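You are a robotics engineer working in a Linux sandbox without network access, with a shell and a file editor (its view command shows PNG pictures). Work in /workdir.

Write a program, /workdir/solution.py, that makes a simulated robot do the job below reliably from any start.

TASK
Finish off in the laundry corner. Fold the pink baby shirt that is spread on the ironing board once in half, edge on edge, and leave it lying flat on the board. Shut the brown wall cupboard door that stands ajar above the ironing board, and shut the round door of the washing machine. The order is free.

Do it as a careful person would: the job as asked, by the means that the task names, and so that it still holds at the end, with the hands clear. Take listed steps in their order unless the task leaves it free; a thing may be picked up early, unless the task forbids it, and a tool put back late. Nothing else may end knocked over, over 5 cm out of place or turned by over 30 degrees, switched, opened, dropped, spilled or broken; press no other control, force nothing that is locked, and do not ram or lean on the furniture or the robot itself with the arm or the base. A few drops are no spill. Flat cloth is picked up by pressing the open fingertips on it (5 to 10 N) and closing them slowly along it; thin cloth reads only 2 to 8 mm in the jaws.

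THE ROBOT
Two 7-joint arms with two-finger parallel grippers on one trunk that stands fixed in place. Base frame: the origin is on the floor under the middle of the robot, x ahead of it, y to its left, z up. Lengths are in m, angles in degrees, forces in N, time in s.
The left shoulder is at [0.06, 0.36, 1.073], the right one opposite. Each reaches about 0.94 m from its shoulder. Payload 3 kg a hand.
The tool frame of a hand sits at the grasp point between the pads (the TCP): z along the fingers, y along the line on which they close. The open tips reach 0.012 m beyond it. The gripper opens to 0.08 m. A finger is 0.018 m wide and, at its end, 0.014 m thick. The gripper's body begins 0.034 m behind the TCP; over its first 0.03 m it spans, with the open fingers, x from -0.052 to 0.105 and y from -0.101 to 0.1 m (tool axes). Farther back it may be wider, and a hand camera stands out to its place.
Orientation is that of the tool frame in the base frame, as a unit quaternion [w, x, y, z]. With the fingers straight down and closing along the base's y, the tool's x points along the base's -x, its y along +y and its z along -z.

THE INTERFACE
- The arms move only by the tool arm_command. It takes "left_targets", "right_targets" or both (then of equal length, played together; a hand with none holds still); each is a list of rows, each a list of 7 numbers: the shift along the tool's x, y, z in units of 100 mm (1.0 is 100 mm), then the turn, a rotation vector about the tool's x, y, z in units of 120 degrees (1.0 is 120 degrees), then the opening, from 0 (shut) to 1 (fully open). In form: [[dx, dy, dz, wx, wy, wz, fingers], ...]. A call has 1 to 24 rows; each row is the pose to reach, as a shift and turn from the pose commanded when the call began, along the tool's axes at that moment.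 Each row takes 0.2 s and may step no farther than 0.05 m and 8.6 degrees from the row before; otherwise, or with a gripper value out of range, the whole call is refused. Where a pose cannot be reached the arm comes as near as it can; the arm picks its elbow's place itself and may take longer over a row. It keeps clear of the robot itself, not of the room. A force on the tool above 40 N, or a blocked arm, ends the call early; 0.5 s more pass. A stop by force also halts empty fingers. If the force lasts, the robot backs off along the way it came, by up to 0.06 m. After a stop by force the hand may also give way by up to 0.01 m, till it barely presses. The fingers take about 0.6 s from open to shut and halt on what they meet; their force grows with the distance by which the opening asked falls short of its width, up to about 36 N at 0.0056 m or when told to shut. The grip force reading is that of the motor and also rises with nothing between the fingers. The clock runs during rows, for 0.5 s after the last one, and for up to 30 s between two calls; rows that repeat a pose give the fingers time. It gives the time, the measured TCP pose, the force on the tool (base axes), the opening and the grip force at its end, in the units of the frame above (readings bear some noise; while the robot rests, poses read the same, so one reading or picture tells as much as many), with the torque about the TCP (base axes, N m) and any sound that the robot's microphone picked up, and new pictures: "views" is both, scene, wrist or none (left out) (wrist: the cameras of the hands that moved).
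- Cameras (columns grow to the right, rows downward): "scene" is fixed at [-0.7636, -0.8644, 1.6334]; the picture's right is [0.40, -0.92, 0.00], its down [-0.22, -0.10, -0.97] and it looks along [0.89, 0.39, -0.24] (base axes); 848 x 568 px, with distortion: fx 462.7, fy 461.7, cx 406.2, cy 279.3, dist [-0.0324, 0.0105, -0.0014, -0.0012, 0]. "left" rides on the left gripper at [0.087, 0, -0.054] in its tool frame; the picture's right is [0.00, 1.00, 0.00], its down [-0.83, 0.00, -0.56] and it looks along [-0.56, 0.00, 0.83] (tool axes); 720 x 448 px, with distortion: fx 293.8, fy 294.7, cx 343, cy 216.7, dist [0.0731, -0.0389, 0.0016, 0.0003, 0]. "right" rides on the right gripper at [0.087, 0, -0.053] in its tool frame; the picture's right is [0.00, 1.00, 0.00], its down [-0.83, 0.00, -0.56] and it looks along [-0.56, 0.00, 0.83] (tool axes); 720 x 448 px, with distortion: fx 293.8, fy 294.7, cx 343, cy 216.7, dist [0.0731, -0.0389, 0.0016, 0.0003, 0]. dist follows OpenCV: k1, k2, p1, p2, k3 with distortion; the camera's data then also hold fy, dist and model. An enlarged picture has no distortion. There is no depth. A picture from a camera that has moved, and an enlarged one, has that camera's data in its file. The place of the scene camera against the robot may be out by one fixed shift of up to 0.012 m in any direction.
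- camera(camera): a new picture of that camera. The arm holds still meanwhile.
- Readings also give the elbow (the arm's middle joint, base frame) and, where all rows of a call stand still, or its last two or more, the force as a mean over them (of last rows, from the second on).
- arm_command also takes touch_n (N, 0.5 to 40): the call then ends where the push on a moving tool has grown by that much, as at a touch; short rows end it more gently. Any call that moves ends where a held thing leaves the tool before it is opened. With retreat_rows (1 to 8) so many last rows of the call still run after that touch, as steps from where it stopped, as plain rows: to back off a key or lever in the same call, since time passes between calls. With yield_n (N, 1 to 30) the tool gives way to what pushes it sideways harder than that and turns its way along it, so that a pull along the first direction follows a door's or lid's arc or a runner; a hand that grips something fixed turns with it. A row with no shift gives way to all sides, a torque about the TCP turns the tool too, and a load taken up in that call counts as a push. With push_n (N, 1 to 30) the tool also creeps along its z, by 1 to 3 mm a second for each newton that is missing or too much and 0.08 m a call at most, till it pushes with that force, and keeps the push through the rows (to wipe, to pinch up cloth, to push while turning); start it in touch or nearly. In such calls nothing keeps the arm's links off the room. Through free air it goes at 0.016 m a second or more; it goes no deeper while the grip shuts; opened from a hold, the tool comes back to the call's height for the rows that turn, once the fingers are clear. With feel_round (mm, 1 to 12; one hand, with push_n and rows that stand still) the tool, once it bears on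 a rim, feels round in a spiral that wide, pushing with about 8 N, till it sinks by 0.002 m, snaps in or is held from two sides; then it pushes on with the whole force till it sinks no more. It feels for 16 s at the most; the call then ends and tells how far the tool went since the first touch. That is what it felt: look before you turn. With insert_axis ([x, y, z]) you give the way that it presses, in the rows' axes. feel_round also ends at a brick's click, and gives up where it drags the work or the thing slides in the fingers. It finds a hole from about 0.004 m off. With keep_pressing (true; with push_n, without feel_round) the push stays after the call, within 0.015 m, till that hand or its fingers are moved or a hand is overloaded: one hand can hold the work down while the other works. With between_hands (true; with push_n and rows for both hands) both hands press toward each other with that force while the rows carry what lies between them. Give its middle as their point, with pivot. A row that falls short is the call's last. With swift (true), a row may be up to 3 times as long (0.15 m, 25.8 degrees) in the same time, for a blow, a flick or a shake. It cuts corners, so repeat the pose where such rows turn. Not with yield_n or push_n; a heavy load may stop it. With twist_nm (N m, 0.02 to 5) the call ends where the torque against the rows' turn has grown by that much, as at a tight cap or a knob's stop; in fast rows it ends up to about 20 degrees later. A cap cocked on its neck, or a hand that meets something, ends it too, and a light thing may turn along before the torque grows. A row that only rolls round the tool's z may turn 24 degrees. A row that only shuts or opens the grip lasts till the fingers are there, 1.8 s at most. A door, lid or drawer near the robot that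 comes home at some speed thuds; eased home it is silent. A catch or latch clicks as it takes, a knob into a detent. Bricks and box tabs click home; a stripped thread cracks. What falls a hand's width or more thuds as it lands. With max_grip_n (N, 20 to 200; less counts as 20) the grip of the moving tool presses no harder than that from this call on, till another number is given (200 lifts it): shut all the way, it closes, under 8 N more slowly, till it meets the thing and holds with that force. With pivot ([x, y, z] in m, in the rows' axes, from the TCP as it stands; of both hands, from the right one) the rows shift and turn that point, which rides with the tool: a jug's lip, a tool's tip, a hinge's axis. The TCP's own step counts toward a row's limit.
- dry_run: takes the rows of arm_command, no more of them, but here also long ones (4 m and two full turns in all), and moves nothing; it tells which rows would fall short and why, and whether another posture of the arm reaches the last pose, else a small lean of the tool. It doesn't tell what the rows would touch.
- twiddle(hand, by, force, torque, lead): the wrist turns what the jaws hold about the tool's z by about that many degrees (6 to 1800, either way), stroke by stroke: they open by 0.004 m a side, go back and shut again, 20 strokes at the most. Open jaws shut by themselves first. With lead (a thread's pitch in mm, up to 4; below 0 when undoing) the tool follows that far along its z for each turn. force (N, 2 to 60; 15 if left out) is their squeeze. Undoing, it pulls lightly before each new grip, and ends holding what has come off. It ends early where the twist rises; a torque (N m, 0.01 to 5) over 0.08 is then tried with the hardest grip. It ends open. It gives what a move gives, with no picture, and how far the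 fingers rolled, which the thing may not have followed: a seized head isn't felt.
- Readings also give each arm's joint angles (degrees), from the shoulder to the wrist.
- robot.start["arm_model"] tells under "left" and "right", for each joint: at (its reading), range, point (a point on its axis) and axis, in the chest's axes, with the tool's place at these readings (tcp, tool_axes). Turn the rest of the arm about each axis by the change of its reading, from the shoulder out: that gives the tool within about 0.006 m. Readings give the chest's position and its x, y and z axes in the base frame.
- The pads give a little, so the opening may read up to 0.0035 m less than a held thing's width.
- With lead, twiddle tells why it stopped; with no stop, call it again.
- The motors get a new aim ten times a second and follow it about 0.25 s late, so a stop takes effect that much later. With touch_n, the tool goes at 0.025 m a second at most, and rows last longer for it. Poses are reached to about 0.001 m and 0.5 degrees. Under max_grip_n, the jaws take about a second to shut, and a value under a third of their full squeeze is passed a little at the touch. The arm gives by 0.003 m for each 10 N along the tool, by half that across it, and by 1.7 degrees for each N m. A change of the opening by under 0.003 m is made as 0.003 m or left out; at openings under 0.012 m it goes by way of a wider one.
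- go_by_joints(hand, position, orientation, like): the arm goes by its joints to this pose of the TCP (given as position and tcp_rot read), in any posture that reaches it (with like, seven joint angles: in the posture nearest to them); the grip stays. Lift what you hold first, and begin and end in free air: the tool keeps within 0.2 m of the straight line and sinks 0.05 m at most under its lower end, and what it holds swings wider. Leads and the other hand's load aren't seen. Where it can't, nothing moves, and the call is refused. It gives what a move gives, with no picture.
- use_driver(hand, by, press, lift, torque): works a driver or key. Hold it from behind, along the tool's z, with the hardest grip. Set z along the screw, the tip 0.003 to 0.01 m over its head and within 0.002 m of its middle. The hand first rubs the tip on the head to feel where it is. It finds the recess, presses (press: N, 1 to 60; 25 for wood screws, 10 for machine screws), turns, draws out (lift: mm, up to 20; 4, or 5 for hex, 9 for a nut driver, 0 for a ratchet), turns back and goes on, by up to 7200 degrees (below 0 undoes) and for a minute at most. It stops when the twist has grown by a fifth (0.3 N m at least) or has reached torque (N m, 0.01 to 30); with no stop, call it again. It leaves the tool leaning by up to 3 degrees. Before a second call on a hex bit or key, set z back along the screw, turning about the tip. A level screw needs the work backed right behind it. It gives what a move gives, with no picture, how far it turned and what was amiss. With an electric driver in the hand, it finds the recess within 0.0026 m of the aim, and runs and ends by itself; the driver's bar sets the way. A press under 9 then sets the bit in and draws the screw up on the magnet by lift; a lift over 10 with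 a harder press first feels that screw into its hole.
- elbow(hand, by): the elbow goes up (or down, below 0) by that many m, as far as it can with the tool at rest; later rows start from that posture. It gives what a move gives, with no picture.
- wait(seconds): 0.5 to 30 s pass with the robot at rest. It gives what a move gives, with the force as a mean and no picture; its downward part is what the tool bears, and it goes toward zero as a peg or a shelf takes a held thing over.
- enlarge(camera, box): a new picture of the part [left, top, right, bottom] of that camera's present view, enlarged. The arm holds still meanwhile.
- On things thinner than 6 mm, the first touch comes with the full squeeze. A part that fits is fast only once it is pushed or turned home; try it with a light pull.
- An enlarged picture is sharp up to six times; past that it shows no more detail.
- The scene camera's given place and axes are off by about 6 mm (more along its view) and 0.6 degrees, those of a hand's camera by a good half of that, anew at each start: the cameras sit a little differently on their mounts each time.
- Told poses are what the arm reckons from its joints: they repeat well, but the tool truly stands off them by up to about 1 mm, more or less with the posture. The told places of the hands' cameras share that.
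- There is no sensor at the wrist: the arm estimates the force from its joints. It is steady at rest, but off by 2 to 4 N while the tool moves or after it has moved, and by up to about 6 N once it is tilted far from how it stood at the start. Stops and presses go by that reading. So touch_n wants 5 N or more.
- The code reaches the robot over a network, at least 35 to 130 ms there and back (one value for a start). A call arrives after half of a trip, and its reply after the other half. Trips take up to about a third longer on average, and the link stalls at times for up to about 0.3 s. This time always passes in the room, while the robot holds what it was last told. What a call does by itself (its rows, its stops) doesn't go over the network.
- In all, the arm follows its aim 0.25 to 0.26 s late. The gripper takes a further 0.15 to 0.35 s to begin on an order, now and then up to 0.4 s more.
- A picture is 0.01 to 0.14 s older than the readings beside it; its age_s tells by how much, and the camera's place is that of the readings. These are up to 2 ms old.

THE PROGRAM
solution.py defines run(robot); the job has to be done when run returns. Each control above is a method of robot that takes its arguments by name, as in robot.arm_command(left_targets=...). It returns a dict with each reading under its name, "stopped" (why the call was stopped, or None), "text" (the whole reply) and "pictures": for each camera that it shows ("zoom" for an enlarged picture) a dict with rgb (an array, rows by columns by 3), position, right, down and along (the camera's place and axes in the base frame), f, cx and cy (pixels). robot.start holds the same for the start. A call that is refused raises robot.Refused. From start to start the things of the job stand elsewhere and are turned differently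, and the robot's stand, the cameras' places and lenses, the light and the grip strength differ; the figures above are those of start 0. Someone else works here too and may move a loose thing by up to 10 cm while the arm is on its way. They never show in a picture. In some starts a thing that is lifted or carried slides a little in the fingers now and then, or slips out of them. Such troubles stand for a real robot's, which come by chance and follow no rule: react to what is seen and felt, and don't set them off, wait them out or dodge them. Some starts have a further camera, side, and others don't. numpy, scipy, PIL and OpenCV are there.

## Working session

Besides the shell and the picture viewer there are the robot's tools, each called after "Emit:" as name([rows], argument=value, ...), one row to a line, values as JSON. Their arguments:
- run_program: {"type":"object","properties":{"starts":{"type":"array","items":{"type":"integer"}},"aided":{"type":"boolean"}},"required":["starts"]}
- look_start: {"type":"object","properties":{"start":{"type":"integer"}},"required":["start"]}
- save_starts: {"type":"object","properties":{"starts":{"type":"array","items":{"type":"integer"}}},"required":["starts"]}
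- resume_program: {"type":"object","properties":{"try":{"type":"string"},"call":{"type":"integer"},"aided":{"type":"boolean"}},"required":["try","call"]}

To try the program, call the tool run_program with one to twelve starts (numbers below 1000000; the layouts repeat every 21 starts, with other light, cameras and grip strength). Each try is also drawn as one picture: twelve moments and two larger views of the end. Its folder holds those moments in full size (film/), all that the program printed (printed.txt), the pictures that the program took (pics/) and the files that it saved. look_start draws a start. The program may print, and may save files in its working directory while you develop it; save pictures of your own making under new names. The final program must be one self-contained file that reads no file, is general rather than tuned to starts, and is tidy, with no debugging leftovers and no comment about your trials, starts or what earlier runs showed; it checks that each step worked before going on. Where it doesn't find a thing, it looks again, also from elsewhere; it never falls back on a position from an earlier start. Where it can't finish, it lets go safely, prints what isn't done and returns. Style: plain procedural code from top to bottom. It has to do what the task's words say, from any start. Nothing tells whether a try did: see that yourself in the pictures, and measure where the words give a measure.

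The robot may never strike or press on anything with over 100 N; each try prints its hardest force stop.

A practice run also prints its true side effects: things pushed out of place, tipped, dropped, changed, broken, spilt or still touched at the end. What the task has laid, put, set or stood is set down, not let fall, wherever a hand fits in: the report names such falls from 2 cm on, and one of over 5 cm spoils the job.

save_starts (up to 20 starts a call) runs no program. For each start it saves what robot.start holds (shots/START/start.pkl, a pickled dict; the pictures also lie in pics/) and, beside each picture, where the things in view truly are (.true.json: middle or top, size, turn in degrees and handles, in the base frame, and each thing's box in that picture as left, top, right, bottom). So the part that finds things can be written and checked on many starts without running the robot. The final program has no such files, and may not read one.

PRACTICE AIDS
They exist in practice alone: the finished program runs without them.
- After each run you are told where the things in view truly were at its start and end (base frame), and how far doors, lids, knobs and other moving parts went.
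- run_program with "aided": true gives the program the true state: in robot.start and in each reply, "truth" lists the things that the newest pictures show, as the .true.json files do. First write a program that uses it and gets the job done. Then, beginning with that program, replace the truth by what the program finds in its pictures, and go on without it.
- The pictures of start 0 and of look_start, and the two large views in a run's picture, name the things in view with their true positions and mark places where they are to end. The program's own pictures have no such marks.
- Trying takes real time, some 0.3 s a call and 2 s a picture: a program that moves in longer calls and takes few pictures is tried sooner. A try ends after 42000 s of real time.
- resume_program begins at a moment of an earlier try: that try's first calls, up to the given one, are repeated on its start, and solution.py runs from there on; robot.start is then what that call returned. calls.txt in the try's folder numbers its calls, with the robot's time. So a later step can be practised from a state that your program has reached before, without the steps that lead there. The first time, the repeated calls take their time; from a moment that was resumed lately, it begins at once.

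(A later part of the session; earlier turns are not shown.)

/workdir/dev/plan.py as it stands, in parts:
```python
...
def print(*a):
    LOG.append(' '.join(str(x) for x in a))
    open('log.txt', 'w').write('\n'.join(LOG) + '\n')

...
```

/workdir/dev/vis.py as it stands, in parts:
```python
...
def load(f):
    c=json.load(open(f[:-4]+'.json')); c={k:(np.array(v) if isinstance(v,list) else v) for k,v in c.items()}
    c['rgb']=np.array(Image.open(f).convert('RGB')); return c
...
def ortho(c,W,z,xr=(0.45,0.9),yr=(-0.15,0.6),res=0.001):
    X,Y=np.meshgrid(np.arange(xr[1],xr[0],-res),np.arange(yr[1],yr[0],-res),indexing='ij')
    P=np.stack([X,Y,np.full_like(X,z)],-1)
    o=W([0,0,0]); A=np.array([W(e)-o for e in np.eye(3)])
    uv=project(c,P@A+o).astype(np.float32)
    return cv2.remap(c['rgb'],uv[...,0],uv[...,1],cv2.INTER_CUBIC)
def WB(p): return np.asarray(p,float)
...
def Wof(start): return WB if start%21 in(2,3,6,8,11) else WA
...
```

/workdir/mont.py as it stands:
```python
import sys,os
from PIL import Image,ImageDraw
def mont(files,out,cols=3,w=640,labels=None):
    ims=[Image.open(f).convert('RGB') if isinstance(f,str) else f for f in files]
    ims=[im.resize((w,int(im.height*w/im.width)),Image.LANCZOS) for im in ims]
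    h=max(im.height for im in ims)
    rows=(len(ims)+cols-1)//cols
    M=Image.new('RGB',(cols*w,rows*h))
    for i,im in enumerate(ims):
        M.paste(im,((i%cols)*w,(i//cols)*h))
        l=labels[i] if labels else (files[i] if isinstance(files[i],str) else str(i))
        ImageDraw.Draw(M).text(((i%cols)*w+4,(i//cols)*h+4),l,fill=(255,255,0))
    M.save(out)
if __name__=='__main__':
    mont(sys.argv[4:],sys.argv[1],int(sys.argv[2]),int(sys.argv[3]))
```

```bash
cd /workdir; ls runs/005_start1 runs/005_start1/pics runs/005_start1/film; cat runs/005_start1/log.txt | cut -c1-330; cat runs/005_start1/printed.txt | head -40
```

```text
runs/005_start1:
calls.txt
film
film.png
log.txt
pics
printed.txt
solution.py

runs/005_start1/film:
00_0s.png
01_7s.png
02_7s.png
03_13s.png
04_18s.png
05_24s.png
06_24s.png
07_30s.png
08_37s.png
09_42s.png
10_42s.png
11_42s.png

runs/005_start1/pics:
000_left.json
000_left.png
000_right.json
000_right.png
000_scene.json
000_scene.png
000_side.json
000_side.png
006_right.json
006_right.png
010_left.json
010_left.png
013_left.json
013_left.png
013_right.json
013_right.png
014_left.json
014_left.png
014_right.json
014_right.png
016_left.json
016_left.png
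016_right.json
016_right.png
017_left.json
017_left.png
017_right.json
017_right.png
019_left.json
019_left.png
023_right.json
023_right.png
024_right.json
024_right.png
024_scene.json
024_scene.png
[8.1] touch right p=[ 0.6385 -0.3868  0.8945] z=[-0.  0. -1.] x=[-0.71  0.71  0.  ] F=[-1.4, -1.6, 4.7] w=0.0338 g=0.2 q=[-3.7, 19.3, 1.1, 120.9, -0.5, 39.8, 42.7] el=[0.2419, -0.37, 1.3443] stop=stopped in row 1 (right hand): the force on the tool changed by as much as was asked; the commanded pose now lies on the row's line, a
[10.9] pinch right p=[ 0.6277 -0.3975  0.8942] z=[ 0.  0. -1.] x=[-0.71  0.71  0.  ] F=[2.1, 2.3, 8.2] w=0.0029 g=32.8 q=[-4.5, 17.9, 0.7, 123.2, -0.4, 38.9, 41.6] el=[0.2349, -0.3729, 1.3481] stop=None
   shirt {'centre': [0.419, -0.559, 0.881], 'top_z': 0.899, 'own_corners': [[0.388, -0.346, 0.881], [0.206, -0.531, 0.881], [0.262, -0.801, 0.882], [0.647, -0.404, 0.887]], 'lies_open': 1.0}
[14.6] touch left p=[ 0.3999 -0.3639  0.8965] z=[ 0.3  -0.3  -0.91] x=[-0.64  0.64 -0.42] F=[0.8, 0.3, 2.8] w=0.0343 g=0.0 q=[47.8, 50.2, 23.4, 79.5, -44.1, 35.3, 47.4] el=[0.2308, 0.1221, 1.2171] stop=stopped in row 1 (left hand): the force on the tool changed by as much as was asked; the commanded pose now lies on the row's li
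[17.4] pinch left p=[ 0.3911 -0.3769  0.8963] z=[ 0.3 -0.3 -0.9] x=[-0.64  0.64 -0.43] F=[2.8, 1.8, 7.1] w=0.0019 g=24.2 q=[49.5, 51.7, 23.2, 76.8, -44.0, 36.2, 47.6] el=[0.2271, 0.1151, 1.2099] stop=None
   shirt {'centre': [0.419, -0.558, 0.881], 'top_z': 0.898, 'own_corners': [[0.39, -0.365, 0.883], [0.207, -0.526, 0.883], [0.263, -0.8, 0.882], [0.646, -0.404, 0.887]], 'lies_open': 1.0}
[21.4] shifted right p=[ 0.726  -0.2986  0.8985] z=[-0. -0. -1.] x=[-0.71  0.71  0.  ] F=[-0.9, 1.2, -0.1] w=0.0029 g=33.3 q=[3.1, 32.2, 2.4, 99.0, -1.7, 49.0, 51.4] el=[0.2981, -0.3429, 1.296] stop=None
[21.4] shifted left p=[ 0.4891 -0.2781  0.8992] z=[ 0.3  -0.29 -0.91] x=[-0.64  0.64 -0.42] F=[0.5, -0.4, -0.1] w=0.0019 g=24.3 q=[36.0, 44.3, 23.7, 90.4, -42.1, 28.3, 39.0] el=[0.263, 0.1719, 1.246] stop=None
   shirt {'centre': [0.515, -0.462, 0.881], 'top_z': 0.898, 'own_corners': [[0.485, -0.264, 0.885], [0.305, -0.431, 0.888], [0.359, -0.705, 0.882], [0.746, -0.307, 0.89]], 'lies_open': 1.0}
[24.2] up right p=[ 0.6171 -0.4075  1.0505] z=[ 0.19  0.18 -0.97] x=[-0.71  0.71 -0.01] F=[0.5, -0.9, 2.1] w=0.0029 g=32.9 q=[-9.5, -1.1, 2.0, 125.9, 16.4, 46.8, 27.0] el=[0.136, -0.37, 1.391] stop=None
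[24.2] up left p=[ 0.4901 -0.2784  0.9005] z=[ 0.3  -0.3  -0.91] x=[-0.64  0.64 -0.42] F=[0.0, -1.2, -0.1] w=0.0019 g=24.7 q=[35.5, 44.4, 24.1, 90.2, -41.6, 28.2, 38.6] el=[0.2639, 0.1729, 1.2458] stop=None
   shirt {'centre': [0.506, -0.471, 0.896], 'top_z': 1.061, 'own_corners': [[0.486, -0.264, 0.886], [0.305, -0.431, 0.888], [0.359, -0.705, 0.882], [0.638, -0.414, 1.045]], 'lies_open': 0.91}
[27.2] top right p=[ 0.5417 -0.4835  1.1595] z=[ 0.11  0.36 -0.92] x=[-0.74  0.65  0.17] F=[1.4, 0.0, 1.4] w=0.0029 g=32.7 q=[-15.1, -11.0, -6.8, 119.1, 21.8, 74.7, 15.2] el=[0.0769, -0.3748, 1.3991] stop=None
[27.2] top left p=[ 0.4147 -0.3533  1.0085] z=[ 0.13 -0.36 -0.93] x=[-0.7   0.63 -0.34] F=[-1.1, -1.4, -1.5] w=0.0019 g=24.7 q=[37.6, 43.3, 34.9, 78.8, -28.2, 43.6, 33.6] el=[0.2419, 0.16, 1.2561] stop=None
   shirt {'centre': [0.48, -0.494, 0.933], 'top_z': 1.171, 'own_corners': [[0.408, -0.34, 0.994], [0.304, -0.432, 0.887], [0.359, -0.705, 0.882], [0.562, -0.488, 1.152]], 'lies_open': 0.6}
[30.1] hem down right p=[ 0.4656 -0.5594  1.051 ] z=[ 0.33  0.33 -0.88] x=[-0.71  0.7   0.  ] F=[0.2, 0.0, 0.7] w=0.0029 g=33.2 q=[-18.8, -17.5, -15.1, 143.1, 29.4, 52.0, -6.6] el=[0.035, -0.3741, 1.398] stop=None
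[30.1] hem down left p=[ 0.3311 -0.4371  0.906 ] z=[ 0.19 -0.41 -0.89] x=[-0.7   0.59 -0.41] F=[0.9, -1.0, 0.2] w=0.0019 g=24.3 q=[54.2, 57.8, 26.2, 67.0, -38.5, 35.8, 48.6] el=[0.21, 0.09, 1.1789] stop=None
   shirt {'centre': [0.452, -0.525, 0.898], 'top_z': 1.061, 'own_corners': [[0.328, -0.426, 0.891], [0.301, -0.435, 0.882], [0.359, -0.705, 0.882], [0.487, -0.566, 1.048]], 'lies_open': 0.52}
[32.4] let go left p=[ 0.3317 -0.4368  0.9554] z=[ 0.19 -0.41 -0.89] x=[-0.7   0.58 -0.41] F=[-1.0, -0.9, 0.3] w=0.024 g=0.1 q=[53.1, 53.7, 28.1, 67.4, -36.2, 39.3, 46.8] el=[0.208, 0.098, 1.201] stop=None
   shirt {'centre': [0.452, -0.525, 0.898], 'top_z': 1.061, 'own_corners': [[0.307, -0.433, 0.89], [0.301, -0.435, 0.881], [0.359, -0.705, 0.882], [0.487, -0.566, 1.048]], 'lies_open': 0.53}
[37.1] cuff down right p=[ 0.3516 -0.6736  0.9032] z=[ 0.33  0.33 -0.88] x=[-0.7   0.71 -0.  ] F=[3.5, 2.0, 2.0] w=0.0029 g=33.2 q=[-25.0, 0.7, -29.6, 145.9, 40.5, 46.1, -41.3] el=[0.112, -0.4291, 1.388] stop=None
[39.7] let go right p=[ 0.3513 -0.6736  0.9524] z=[ 0.33  0.33 -0.88] x=[-0.7   0.71 -0.  ] F=[0.0, 0.5, 2.5] w=0.0237 g=0.1 q=[-26.0, -7.2, -29.6, 145.7, 31.9, 50.3, -32.8] el=[0.071, -0.4109, 1.3952] stop=None
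   shirt {'centre': [0.439, -0.538, 0.883], 'top_z': 0.9, 'own_corners': [[0.305, -0.435, 0.89], [0.301, -0.435, 0.881], [0.358, -0.705, 0.883], [0.357, -0.7, 0.891]], 'lies_open': 0.52}
[42.3] look right p=[ 0.4855 -0.5039  1.1212] z=[-0.3   0.3  -0.91] x=[-0.64  0.64  0.42] F=[1.0, 0.4, 1.6] w=0.0796 g=0.0 q=[-15.5, -4.4, -7.4, 113.9, 9.0, 93.6, 21.1] el=[0.113, -0.386, 1.3942] stop=None
   shirt {'centre': [0.439, -0.538, 0.883], 'top_z': 0.9, 'own_corners': [[0.305, -0.435, 0.89], [0.301, -0.435, 0.881], [0.358, -0.705, 0.883], [0.357, -0.7, 0.891]], 'lies_open': 0.52}
```

```bash
cd /workdir; python3 - <<'E'
import json
t=json.load(open('shots/0/pics/000_scene.true.json')) if __import__('os').path.exists('shots/0/pics/000_scene.true.json') else None
print(json.dumps(t)[:6000])
E
ls shots/0 shots/0/pics
```

```text
{"time_s": 0.0, "things": [{"name": "mending cupboard left door", "centre": [0.397, -0.411, 1.774], "handles": [[0.228, -0.431, 1.624]], "moves": "turns", "axis": [0.0, 0.0, -1.0], "pivot": [0.577, -0.336, 1.512], "now": 25.0, "shut_open": [0.0, 100.0], "box": [400, -27, 428, 223]}, {"name": "washing machine door", "centre": [0.745, 0.337, 0.442], "handles": [[0.528, 0.356, 0.442]], "moves": "turns", "axis": [0.0, 0.0, -1.0], "pivot": [0.973, 0.407, 0.442], "now": 30.0, "shut_open": [0.0, 130.0], "box": [255, 405, 314, 489]}, {"name": "pink baby shirt", "centre": [0.418, -0.56, 0.88], "corners": [[0.26, -0.801, 0.882], [0.66, -0.402, 0.882], [0.389, -0.347, 0.882], [0.205, -0.53, 0.881]], "top_z": 0.883, "own_corners": [[0.389, -0.347, 0.882], [0.205, -0.53, 0.881], [0.26, -0.801, 0.882], [0.66, -0.402, 0.882]], "lies_open": 1.0, "box": [401, 388, 552, 497]}, {"name": "ironing board top", "top": [0.362, -0.599, 0.879], "size": [0.688, 0.34], "yaw": -135.0},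 {"name": "green clothes peg", "centre": [0.522, -0.55, 1.525], "size": [0.01, 0.06, 0.014], "yaw": -134.0, "tilt": 0, "foot_top_z": [1.518, 1.532], "box": [475, 206, 490, 211]}, {"name": "yellow clothes peg", "centre": [0.556, -0.514, 1.525], "size": [0.01, 0.06, 0.014], "yaw": -134.0, "tilt": 0, "foot_top_z": [1.518, 1.532], "box": [466, 204, 486, 209]}, {"name": "green clothes peg", "centre": [0.54, -0.534, 1.525], "size": [0.01, 0.06, 0.014], "yaw": -139.0, "tilt": 0, "foot_top_z": [1.518, 1.532], "box": [471, 205, 490, 210]}, {"name": "yellow clothes peg", "centre": [0.572, -0.5, 1.525], "size": [0.01, 0.06, 0.014], "yaw": -137.0, "tilt": 0, "foot_top_z": [1.518, 1.532], "box": [463, 204, 479, 208]}, {"name": "blue clothes peg", "centre": [0.604, -0.464, 1.525], "size": [0.01, 0.06, 0.014], "yaw": -137.0, "tilt": 0, "foot_top_z": [1.518, 1.532], "box": [454, 202, 473, 207]}, {"name": "red clothes peg", "centre": [0.624, -0.451, 1.525], "size": [0.01, 0.06, 0.014], "yaw": -132.0, "tilt": 0, "foot_top_z": [1.518, 1.532], "box": [452, 202, 471, 206]}, {"name": "red clothes peg", "centre": [0.641, -0.431, 1.525], "size": [0.01, 0.06, 0.014], "yaw": -135.0, "tilt": 0, "foot_top_z": [1.518, 1.532], "box": [448, 201, 466, 206]}]}
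shots/0:
pics
start.pkl

shots/0/pics:
000_left.json
000_left.png
000_left.true.json
000_right.json
000_right.png
000_right.true.json
000_scene.json
000_scene.png
000_scene.true.json
```

View /workdir/runs/005_start1/film.png

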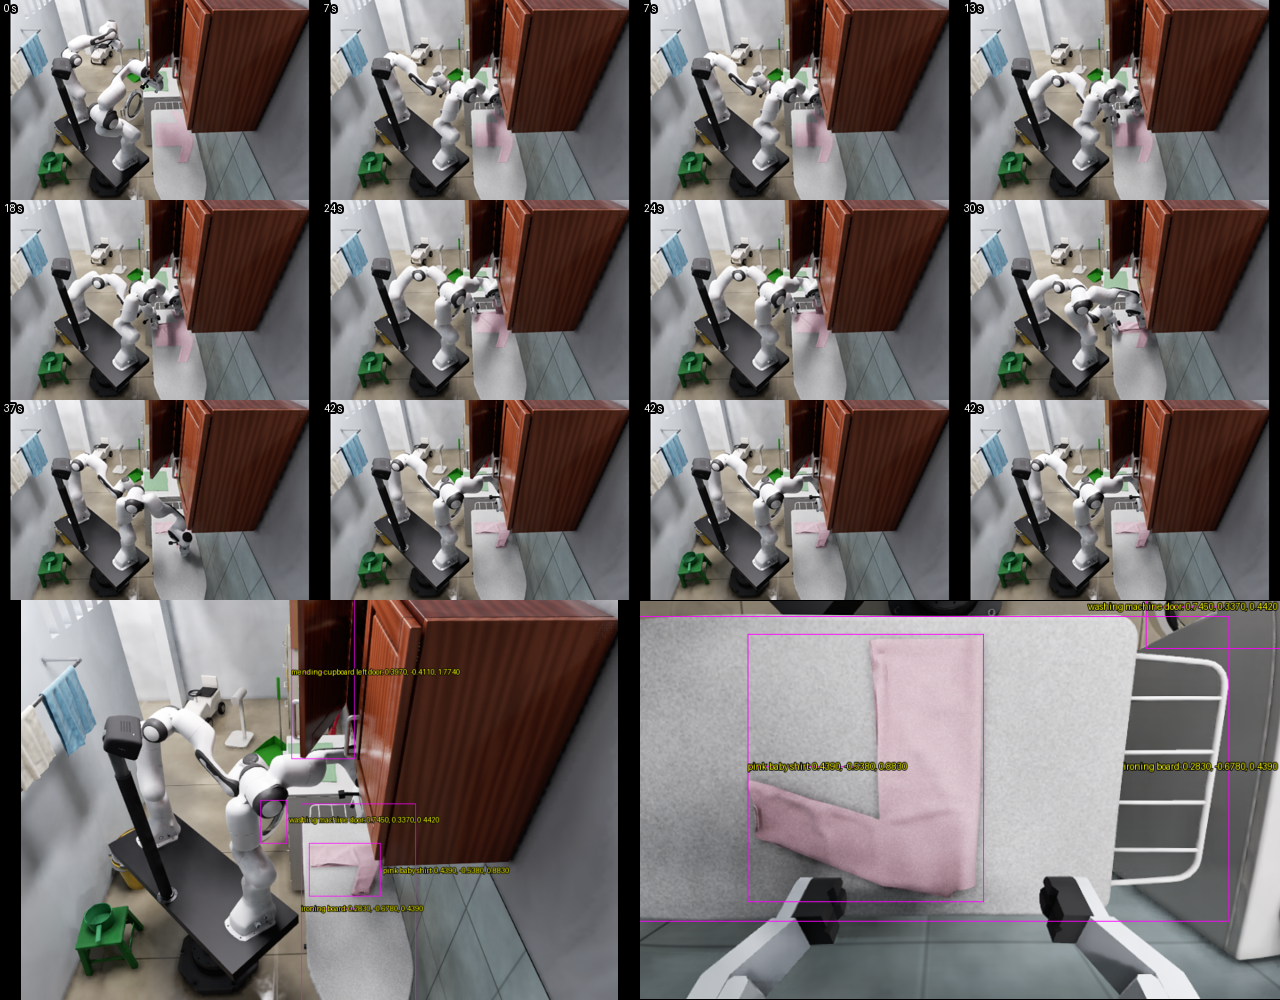

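```bash
cd /workdir; python3 mont.py view/fold.png 3 600 runs/005_start{0,1,4,5,7,13}/pics/02[4-5]_right.png; ls runs/005_start{0,1,4,5,7,13}/pics/02[3-5]_right.png
```

```text
runs/005_start0/pics/024_right.png
runs/005_start1/pics/023_right.png
runs/005_start1/pics/024_right.png
runs/005_start13/pics/024_right.png
runs/005_start4/pics/023_right.png
runs/005_start4/pics/025_right.png
runs/005_start7/pics/024_right.pngTraceback (most recent call last):
  File "/workdir/mont.py", line 15, in <module>
    mont(sys.argv[4:],sys.argv[1],int(sys.argv[2]),int(sys.argv[3]))
    ~~~~^^^^^^^^^^^^^^^^^^^^^^^^^^^^^^^^^^^^^^^^^^^^^^^^^^^^^^^^^^^^
  File "/workdir/mont.py", line 4, in mont
    ims=[Image.open(f).convert('RGB') if isinstance(f,str) else f for f in files]
         ~~~~~~~~~~^^^
    fp = builtins.open(filename, "rb")
FileNotFoundError: [Errno 2] No such file or directory: 'runs/005_start5/pics/02[4-5]_right.png'
ls: cannot access 'runs/005_start5/pics/02[3-5]_right.png': No such file or directory
```

```bash
cd /workdir; ls runs/005_start9/pics runs/005_start2/pics | grep png | tr '\n' ' '; python3 mont.py view/cup.png 3 560 runs/005_start9/pics/002_left.png runs/005_start9/pics/004_left.png runs/005_start9/pics/005_left.png runs/005_start2/pics/002_left.png runs/005_start2/pics/003_right.png runs/005_start2/pics/005_left.png runs/005_start9/pics/016_left.png runs/005_start9/pics/017_left.png runs/005_start2/pics/015_right.png; grep view runs/005_start9/log.txt runs/005_start2/log.txt | cut -c1-110
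```

```text
000_left.png 000_right.png 000_scene.png 002_left.png 003_right.png 005_left.png 006_left.png 006_scene.png 007_left.png 009_left.png 010_left.png 011_left.png 012_left.png 014_left.png 014_scene.png 015_right.png 016_left.png 000_left.png 000_right.png 000_scene.png 002_left.png 004_left.png 005_left.png 006_right.png 006_scene.png 007_right.png 009_right.png 010_right.png 011_right.png 012_right.png 014_right.png 015_right.png 015_scene.png 016_left.png 017_left.png runs/005_start9/log.txt:[5.1] view [0.35 0.21 1.3 ] margin 0.126 off 0.000 left p=[0.3546 0.1424 1.374 ] z=[ 0
runs/005_start9/log.txt:[6.6] view [0.18 0.18 1.3 ] margin 0.060 off 0.001 left p=[0.1948 0.1095 1.3738] z=[ 0
runs/005_start9/log.txt:[8.0] view [0.32 0.04 1.3 ] margin 0.066 off 0.001 left p=[ 0.3229 -0.0264  1.3808] z=
runs/005_start9/log.txt:[29.1] view [0.32 0.04 1.3 ] margin 0.147 off 0.001 left p=[ 0.3235 -0.0257  1.3819] z
runs/005_start9/log.txt:[30.6] view [0.42 0.14 1.42] margin 0.154 off 0.001 left p=[0.4168 0.0642 1.4842] z=[-
runs/005_start2/log.txt:[4.5] view [0.2  0.25 1.42] margin 0.074 off 0.001 left p=[0.2684 0.242  1.4952] z=[ 0
runs/005_start2/log.txt:[8.5] view [ 0.2  -0.05  1.3 ] margin 0.063 off 0.001 right p=[ 0.2495 -0.0218  1.3843
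runs/005_start2/log.txt:[10.6] view [0.2  0.55 1.42] margin 0.053 off 0.001 left p=[0.2726 0.5173 1.4844] z=[ 
runs/005_start2/log.txt:[30.3] view [ 0.2  -0.05  1.3 ] margin 0.073 off 0.001 right p=[ 0.2483 -0.0217  1.384
runs/005_start2/log.txt:[33.2] view [0.2  0.25 1.42] margin 0.077 off 0.002 left p=[0.2699 0.241  1.4948] z=[ 
```

View /workdir/view/cup.png

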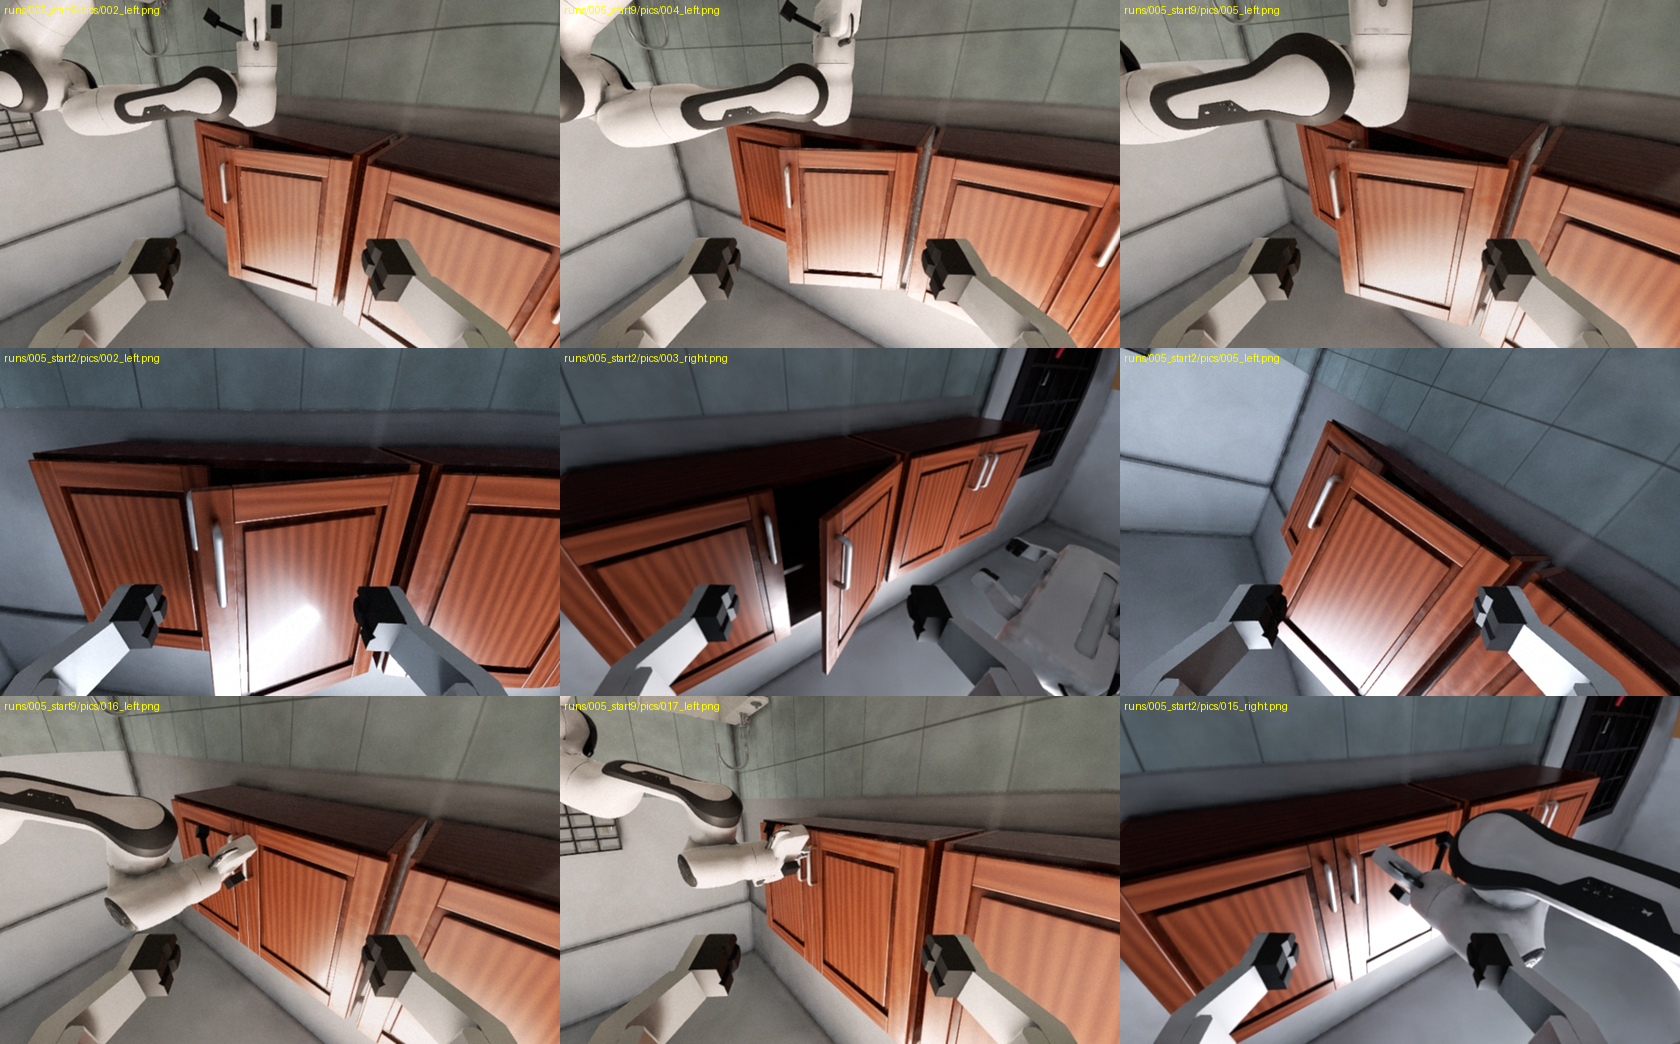

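```bash
cd /workdir; ls runs/005_start10/pics runs/005_start3/pics runs/005_start8/pics runs/005_start12/pics | grep png | tr '\n' ' '; grep view runs/005_start{10,3,8,12}/log.txt | cut -c1-90; python3 mont.py view/wash.png 3 560 runs/005_start10/pics/00[2-5]_left.png runs/005_start3/pics/00[2-5]_left.png runs/005_start10/pics/023_left.png runs/005_start8/pics/022_left.png shots/0/pics/000_left.png
```

```text
000_left.png 000_right.png 000_scene.png 002_left.png 003_left.png 004_left.png 006_left.png 006_scene.png 009_left.png 010_left.png 011_left.png 012_left.png 014_left.png 015_left.png 016_left.png 017_left.png 019_left.png 020_left.png 021_left.png 021_scene.png 022_left.png 023_left.png 000_left.png 000_right.png 000_scene.png 000_side.png 002_left.png 003_left.png 004_left.png 006_left.png 006_scene.png 009_left.png 010_left.png 011_left.png 012_left.png 014_left.png 015_left.png 016_left.png 016_scene.png 017_left.png 018_left.png 000_left.png 000_right.png 000_scene.png 000_side.png 002_left.png 004_left.png 005_left.png 006_left.png 006_scene.png 009_left.png 010_left.png 011_left.png 012_left.png 014_left.png 015_left.png 016_left.png 017_left.png 019_left.png 020_left.png 021_left.png 021_scene.png 022_left.png 023_left.png 000_left.png 000_right.png 000_scene.png 000_side.png 002_left.png 003_left.png 005_left.png 006_left.png 006_scene.png 009_left.png 010_left.png 011_left.png 012_left.png 014_left.png 015_left.png 016_left.png 017_left.png 019_left.png 020_left.png 020_scene.png 021_left.png 022_left.png runs/005_start10/log.txt:[3.0] view [0.46 0.32 1.  ] margin 0.153 off 0.001 left p=[0.5422
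runs/005_start10/log.txt:[4.4] view [0.49 0.49 1.  ] margin 0.153 off 0.001 left p=[0.5612
runs/005_start10/log.txt:[6.0] view [0.67 0.53 1.  ] margin 0.179 off 0.001 left p=[0.6967
runs/005_start10/log.txt:[36.5] view [0.67 0.53 0.85] margin 0.097 off 0.001 left p=[0.699
runs/005_start10/log.txt:[38.0] view [0.49 0.49 0.85] margin 0.157 off 0.002 left p=[0.567
runs/005_start3/log.txt:[5.7] view [0.1  0.85 1.  ] margin 0.088 off 0.002 left p=[0.1644 
runs/005_start3/log.txt:[7.2] view [0. 1. 1.] margin 0.215 off 0.001 left p=[0.0838 1.0089
runs/005_start3/log.txt:[9.5] view [0.1  1.15 1.  ] margin 0.148 off 0.002 left p=[0.1684 
runs/005_start3/log.txt:[40.5] view [0.1  0.85 0.85] margin 0.143 off 0.002 left p=[0.1682
runs/005_start3/log.txt:[42.0] view [0.   1.   0.85] margin 0.171 off 0.001 left p=[0.0926
runs/005_start8/log.txt:[5.0] view [0.1  0.85 1.  ] margin 0.087 off 0.000 left p=[0.1627 
runs/005_start8/log.txt:[6.4] view [0. 1. 1.] margin 0.215 off 0.001 left p=[0.0844 1.0101
runs/005_start8/log.txt:[7.8] view [0.1  1.15 1.  ] margin 0.147 off 0.001 left p=[0.1692 
runs/005_start8/log.txt:[38.6] view [0.1  0.85 0.85] margin 0.098 off 0.000 left p=[0.1692
runs/005_start8/log.txt:[40.0] view [0.   1.   0.85] margin 0.173 off 0.001 left p=[0.0921
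runs/005_start12/log.txt:[3.1] view [0.46 0.32 1.  ] margin 0.152 off 0.001 left p=[0.5408
runs/005_start12/log.txt:[4.5] view [0.49 0.49 1.  ] margin 0.153 off 0.001 left p=[0.5612
runs/005_start12/log.txt:[6.0] view [0.67 0.53 1.  ] margin 0.179 off 0.001 left p=[0.6975
runs/005_start12/log.txt:[33.0] view [0.67 0.53 0.85] margin 0.029 off 0.002 left p=[0.719
runs/005_start12/log.txt:[35.2] view [0.49 0.49 0.85] margin 0.150 off 0.002 left p=[0.569
```

View /workdir/view/wash.png

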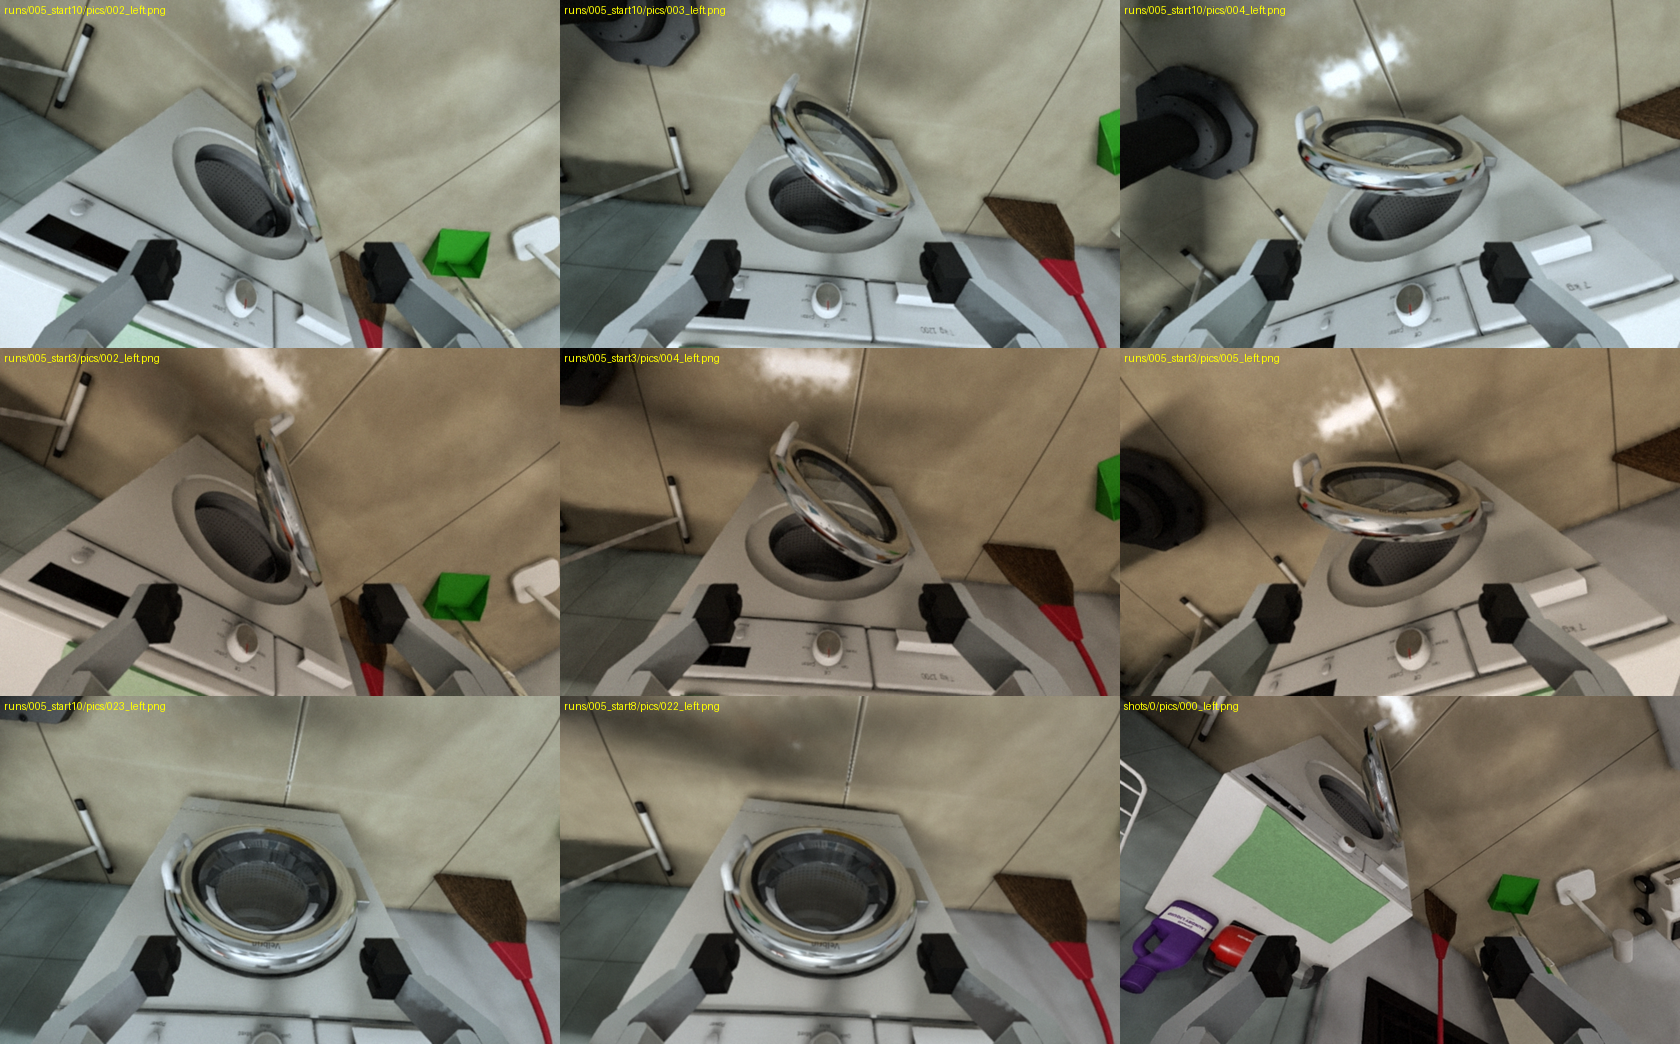

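```bash
cd /workdir; for s in 10 3 12 8; do echo == $s; grep -E "margins|pushed|more|door|short" runs/005_start$s/log.txt | sed -E 's/ z=\[[^]]*\] x=\[[^]]*\]//; s/ w=.*stop=/ stop=/' | cut -c1-125 | paste - - - | head -12 | cut -c1-230; done; python3 - <<'E'
import pickle
s=pickle.load(open('/workdir/shots/0/start.pkl','rb')); print(s.keys()); print(s['text'][:1500] if 'text' in s else ''); print(s['pictures']['left'].keys())
E
```

```text
== 10
left margins [0.066 0.061 0.055 0.052 0.036 0.03  0.025 0.019] 0 0	   door 30.0 []	[19.4] pushed left p=[0.6808 0.2023 0.598 ] F=[-3.2, 4.5, 1.4] stop=stopped in row 22 (left hand): the force on the tool chan
   door 2.4 []	   short by 0.0218	[20.6] more left p=[0.6815 0.2015 0.5981] F=[-4.5, 6.3, 1.8] stop=stopped in row 2 (left hand): the force on the tool changed
   door 2.3 []	   short by 0.0208	[21.8] more left p=[0.6839 0.1982 0.598 ] F=[0.3, 1.7, 0.2] stop=stopped in row 2 (left hand): the force on the tool changed 
   door 0.0 ['heard: click']	   short by 0.0167	[23.2] more left p=[0.6852 0.1973 0.5979] F=[0.1, 1.9, 0.0] stop=None
   door 0.0 []	   short by 0.0152	[24.6] more left p=[0.6877 0.1941 0.5981] F=[0.0, 1.5, -0.5] stop=None
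   door 0.0 []	   short by 0.0111	[25.9] more left p=[0.6895 0.1923 0.5981] F=[0.1, 0.7, -0.8] stop=None
   door 0.0 []	   short by 0.0086	[27.3] more left p=[0.6913 0.1911 0.5976] F=[-1.2, 2.4, 1.2] stop=None
   door -0.0 []	   short by 0.0065	[28.7] more left p=[0.6914 0.1911 0.5976] F=[-6.0, 5.8, 2.3] stop=None
   door -0.0 []	   short by 0.0064	[30.1] more left p=[0.6914 0.1911 0.5976] F=[-12.8, 10.4, 5.0] stop=None
   door -0.0 []	   short by 0.0064	[31.4] more left p=[0.6914 0.1911 0.5977] F=[-16.3, 13.3, 6.4] stop=None
   door -0.0 []	   short by 0.0064	[32.8] more left p=[0.6914 0.1911 0.5977] F=[-23.3, 17.9, 8.9] stop=None
   door -0.0 []	   door -0.0 []	
== 3
left margins [0.066 0.066 0.066 0.066 0.065 0.065 0.06  0.06 ] 0 1	   door 30.0 []	[22.7] pushed left p=[0.3382 0.9242 0.5976] F=[-3.1, 3.9, 2.8] stop=stopped in row 22 (left hand): the force on the tool chan
   door 2.5 []	   short by 0.022	[24.1] more left p=[0.3391 0.924  0.5978] F=[-4.3, 4.7, 3.6] stop=stopped in row 2 (left hand): the force on the tool changed
   door 2.4 []	   short by 0.0211	[25.4] more left p=[0.3392 0.9241 0.5979] F=[-4.8, 3.7, 4.7] stop=stopped in row 2 (left hand): the force on the tool changed
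   door 2.4 []	   short by 0.021	[26.8] more left p=[0.3391 0.9242 0.5978] F=[-5.1, 5.0, 3.0] stop=stopped in row 2 (left hand): the force on the tool changed
   door 2.4 []	   short by 0.0211	[28.1] more left p=[0.3393 0.9241 0.5978] F=[-3.8, 5.0, 3.7] stop=stopped in row 2 (left hand): the force on the tool changed
   door 2.4 []	   short by 0.0209	[29.4] more left p=[0.3392 0.9241 0.5977] F=[-3.5, 6.1, 5.7] stop=stopped in row 2 (left hand): the force on the tool changed
   door 2.4 []	   short by 0.021	[30.7] more left p=[0.3394 0.9241 0.5977] F=[-5.4, 6.2, 3.9] stop=stopped in row 2 (left hand): the force on the tool changed
   door 2.4 []	   short by 0.0208	[32.0] more left p=[0.3394 0.9241 0.5977] F=[-6.1, 4.5, 2.2] stop=stopped in row 2 (left hand): the force on the tool changed
   door 2.4 []	   short by 0.0208	[33.3] more left p=[0.3389 0.924  0.5977] F=[-5.5, 3.2, 3.4] stop=stopped in row 2 (left hand): the force on the tool changed
   door 2.4 []	   short by 0.0213	[34.7] more left p=[0.3392 0.924  0.5979] F=[-6.4, 4.3, 3.6] stop=stopped in row 2 (left hand): the force on the tool changed
   door 2.4 []	   short by 0.021	[36.0] more left p=[0.3393 0.9241 0.5978] F=[-5.2, 3.1, 3.3] stop=stopped in row 2 (left hand): the force on the tool changed
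   door 2.4 []	   door 2.6 []	
== 12
left margins [ 0.006  0.005  0.004 -0.022 -0.023 -0.026 -0.027 -0.027] 36 1	   door 30.0 []	[20.7] pushed left p=[0.5883 0.1735 0.4726] F=[-3.4, 1.7, 1.3] stop=stopped in row 24 (left hand): the force on the tool chan
   door 2.3 []	   short by 0.0271	[21.9] more left p=[0.5892 0.1724 0.4724] F=[-3.2, 6.1, 2.7] stop=stopped in row 2 (left hand): the force on the tool changed
   door 2.2 []	   short by 0.0256	[23.5] more left p=[0.5972 0.1575 0.4728] F=[-1.4, 3.2, 2.4] stop=stopped in row 3 (left hand): the force on the tool changed
   door -0.0 ['heard: click']	   short by 0.0095	[24.8] more left p=[0.5973 0.1575 0.4728] F=[-7.2, 6.0, 3.8] stop=None
   door -0.0 []	   short by 0.0094	[26.2] more left p=[0.5973 0.1574 0.4729] F=[-14.2, 11.5, 6.9] stop=None
   door -0.0 []	   short by 0.0093	[27.5] more left p=[0.5973 0.1574 0.4729] F=[-18.0, 15.0, 8.2] stop=None
   door -0.0 []	   short by 0.0093	[28.9] more left p=[0.5973 0.1573 0.473 ] F=[-24.9, 21.4, 10.9] stop=None
   door -0.0 []	   door 0.0 []	
== 8
left margins [0.05  0.049 0.045 0.045 0.044 0.044 0.044 0.043] 27 0	   door 30.0 []	[22.6] pushed left p=[0.2906 0.8381 0.4711] F=[-1.9, 0.4, 1.8] stop=stopped in row 24 (left hand): the force on the tool chan
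   door 2.4 []	   short by 0.0288	[23.9] more left p=[0.2917 0.8373 0.4713] F=[-5.5, 0.5, 0.5] stop=stopped in row 2 (left hand): the force on the tool changed
   door 2.2 []	   short by 0.0277	[25.2] more left p=[0.2973 0.8364 0.4715] F=[1.2, 0.2, -0.3] stop=stopped in row 2 (left hand): the force on the tool changed
   door 0.0 ['heard: click']	   short by 0.0221	[26.9] more left p=[0.3095 0.8319 0.472 ] F=[0.1, 1.8, -0.6] stop=stopped in row 3 (left hand): the force on the tool changed
   door -0.0 []	   short by 0.0099	[28.2] more left p=[0.3097 0.8314 0.472 ] F=[-5.0, 3.0, -0.1] stop=None
   door -0.0 []	   short by 0.0097	[29.6] more left p=[0.3097 0.8314 0.4721] F=[-10.0, 1.7, 0.9] stop=None
   door -0.0 []	   short by 0.0097	[30.9] more left p=[0.3097 0.8314 0.4722] F=[-15.0, 0.8, 1.5] stop=None
   door -0.0 []	   short by 0.0097	[32.3] more left p=[0.3097 0.8314 0.4722] F=[-20.3, -0.2, 2.6] stop=None
   door -0.0 []	   short by 0.0097	[33.6] more left p=[0.3098 0.8314 0.4723] F=[-25.0, 0.8, 2.8] stop=None
   door -0.0 []	   short by 0.0096	[35.0] more left p=[0.3098 0.8314 0.4723] F=[-30.2, -0.4, 3.6] stop=None
   door -0.0 []	   door 0.0 []	
dict_keys(['stopped', 'text', 'time', 'left_position', 'left_tcp_rot', 'left_ft_force', 'left_moment', 'left_gripper_width', 'left_grasp_force', 'left_joint angles', 'left_elbow', 'right_position', 'right_tcp_rot', 'right_ft_force', 'right_moment', 'right_gripper_width', 'right_grasp_force', 'right_joint angles', 'right_elbow', 'chest position', 'chest axes', 'pictures', 'arm_model'])
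time: 0.0
left_position: [0.573, 0.3598, 1.3059]
left_tcp_rot: [-0.001, 0.0, 1.0, 0.0]
left_ft_force: [0.0, 0.0, 0.0]
left_moment: [0.0, 0.0, 0.0]
left_gripper_width: 0.0801
left_grasp_force: 0.1
left_joint angles: [-0.7, -5.7, 0.6, 90.4, 0.0, 95.4, 0.0]
left_elbow: [0.1108, 0.36, 1.3958]
right_position: [0.34, -0.3595, 1.3061]
right_tcp_rot: [-0.001, -0.001, 1.0, 0.0]
right_ft_force: [0.0, 0.0, 0.0]
right_moment: [0.0, 0.0, 0.0]
right_gripper_width: 0.0801
right_grasp_force: 0.0
right_joint angles: [3.3, -45.4, -1.7, 123.5, -1.2, 101.9, 1.7]
right_elbow: [-0.1071, -0.3719, 1.354]
chest position: [0.0001, -0.0002, 1.073]
chest axes: [[1.0, 0.0, 0.0], [0.0, 1.0, 0.0], [0.0, 0.0, 1.0]]
dict_keys(['position', 'right', 'down', 'along', 'f', 'cx', 'cy', 'fy', 'dist', 'model', 'age_s', 'rgb'])
```

```bash
cd /workdir
cat > dev/c1.py <<'E'
import sys; sys.path.insert(0,'/workdir/dev')
from vis import *
ims=[]
for n in range(21):
    W=Wof(n); cam='left' if W is WB else 'right'
    c=load(f'shots/{n}/pics/000_{cam}.png'); o=ortho(c,W,.881,res=.002).astype(float)+2
    def at(x,y): 
        i=int((.9-x)/.002); j=int((.6-y)/.002); return np.median(o[i-8:i+8,j-8:j+8].reshape(-1,3),0)
    s=at(.62,.2); b=at(.58,.0)
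    f=lambda v:np.round([np.log(v[0]/v[1]),np.log(v[2]/v[1])],2)
    g=np.median(np.log((c['rgb'][...,[0,2]]+2.)/(c['rgb'][...,[1]]+2.)).reshape(-1,2),0)
    print(n,s,b,f(s),f(b),f(s)-f(b),np.round(g,2))
    ims.append(c['rgb'])
sys.path.insert(0,'.'); 
cv2.imwrite('view/a.png',cv2.resize(np.vstack([np.hstack(ims[i:i+4]) for i in range(0,20,4)]),None,fx=.5,fy=.5,interpolation=cv2.INTER_AREA)[...,::-1])
E
python3 dev/c1.py
```

```text
0 [146. 108. 108.] [2. 2. 2.] [0.3 0. ] [0. 0.] [0.3 0. ] [ 0.08 -0.07]
1 [164. 136. 145.] [2. 2. 2.] [0.19 0.06] [0. 0.] [0.19 0.06] [-0.   -0.01]
2 [115.  97. 111.] [124.  130.5 139. ] [0.17 0.13] [-0.05  0.06] [0.22 0.07] [-0.05  0.06]
3 [140. 103. 100.] [148. 138. 124.] [ 0.31 -0.03] [ 0.07 -0.11] [0.24 0.08] [ 0.07 -0.11]
4 [160. 126. 134.] [2. 2. 2.] [0.24 0.06] [0. 0.] [0.24 0.06] [ 0.02 -0.01]
5 [161. 127. 128.] [2. 2. 2.] [0.24 0.01] [0. 0.] [0.24 0.01] [ 0.02 -0.06]
6 [117.5  91.   94. ] [131. 128. 122.] [0.26 0.03] [ 0.02 -0.05] [0.24 0.08] [ 0.02 -0.05]
7 [136. 112. 120.] [2. 2. 2.] [0.19 0.07] [0. 0.] [0.19 0.07] [-0.03 -0.  ]
8 [160. 131. 137.] [173. 175. 172.] [0.2  0.04] [-0.01 -0.02] [0.21 0.06] [-0.02 -0.02]
9 [182.  144.  141.5] [2. 2. 2.] [ 0.23 -0.02] [0. 0.] [ 0.23 -0.02] [ 0.05 -0.08]
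10 [213. 184. 189.] [2. 2. 2.] [0.15 0.03] [0. 0.] [0.15 0.03] [-0.02 -0.03]
11 [179.  141.  148.5] [188. 181. 178.] [0.24 0.05] [ 0.04 -0.02] [0.2  0.07] [ 0.03 -0.02]
12 [157. 130. 136.] [2. 2. 2.] [0.19 0.05] [0. 0.] [0.19 0.05] [ 0.   -0.01]
13 [148. 136. 158.] [2. 2. 2.] [0.08 0.15] [0. 0.] [0.08 0.15] [-0.1   0.08]
14 [191. 165. 171.] [2. 2. 2.] [0.15 0.04] [0. 0.] [0.15 0.04] [-0.02 -0.02]
15 [194. 150. 148.] [2. 2. 2.] [ 0.26 -0.01] [0. 0.] [ 0.26 -0.01] [ 0.07 -0.07]
16 [151. 121. 119.] [2. 2. 2.] [ 0.22 -0.02] [0. 0.] [ 0.22 -0.02] [ 0.   -0.09]
17 [159. 133. 145.] [2. 2. 2.] [0.18 0.09] [0. 0.] [0.18 0.09] [-0.02  0.01]
18 [173. 146. 153.] [2. 2. 2.] [0.17 0.05] [0. 0.] [0.17 0.05] [-0.01 -0.01]
19 [188. 138. 139.] [2. 2. 2.] [0.31 0.01] [0. 0.] [0.31 0.01] [ 0.12 -0.06]
20 [161. 131. 135.] [2. 2. 2.] [0.21 0.03] [0. 0.] [0.21 0.03] [ 0.03 -0.03]
```

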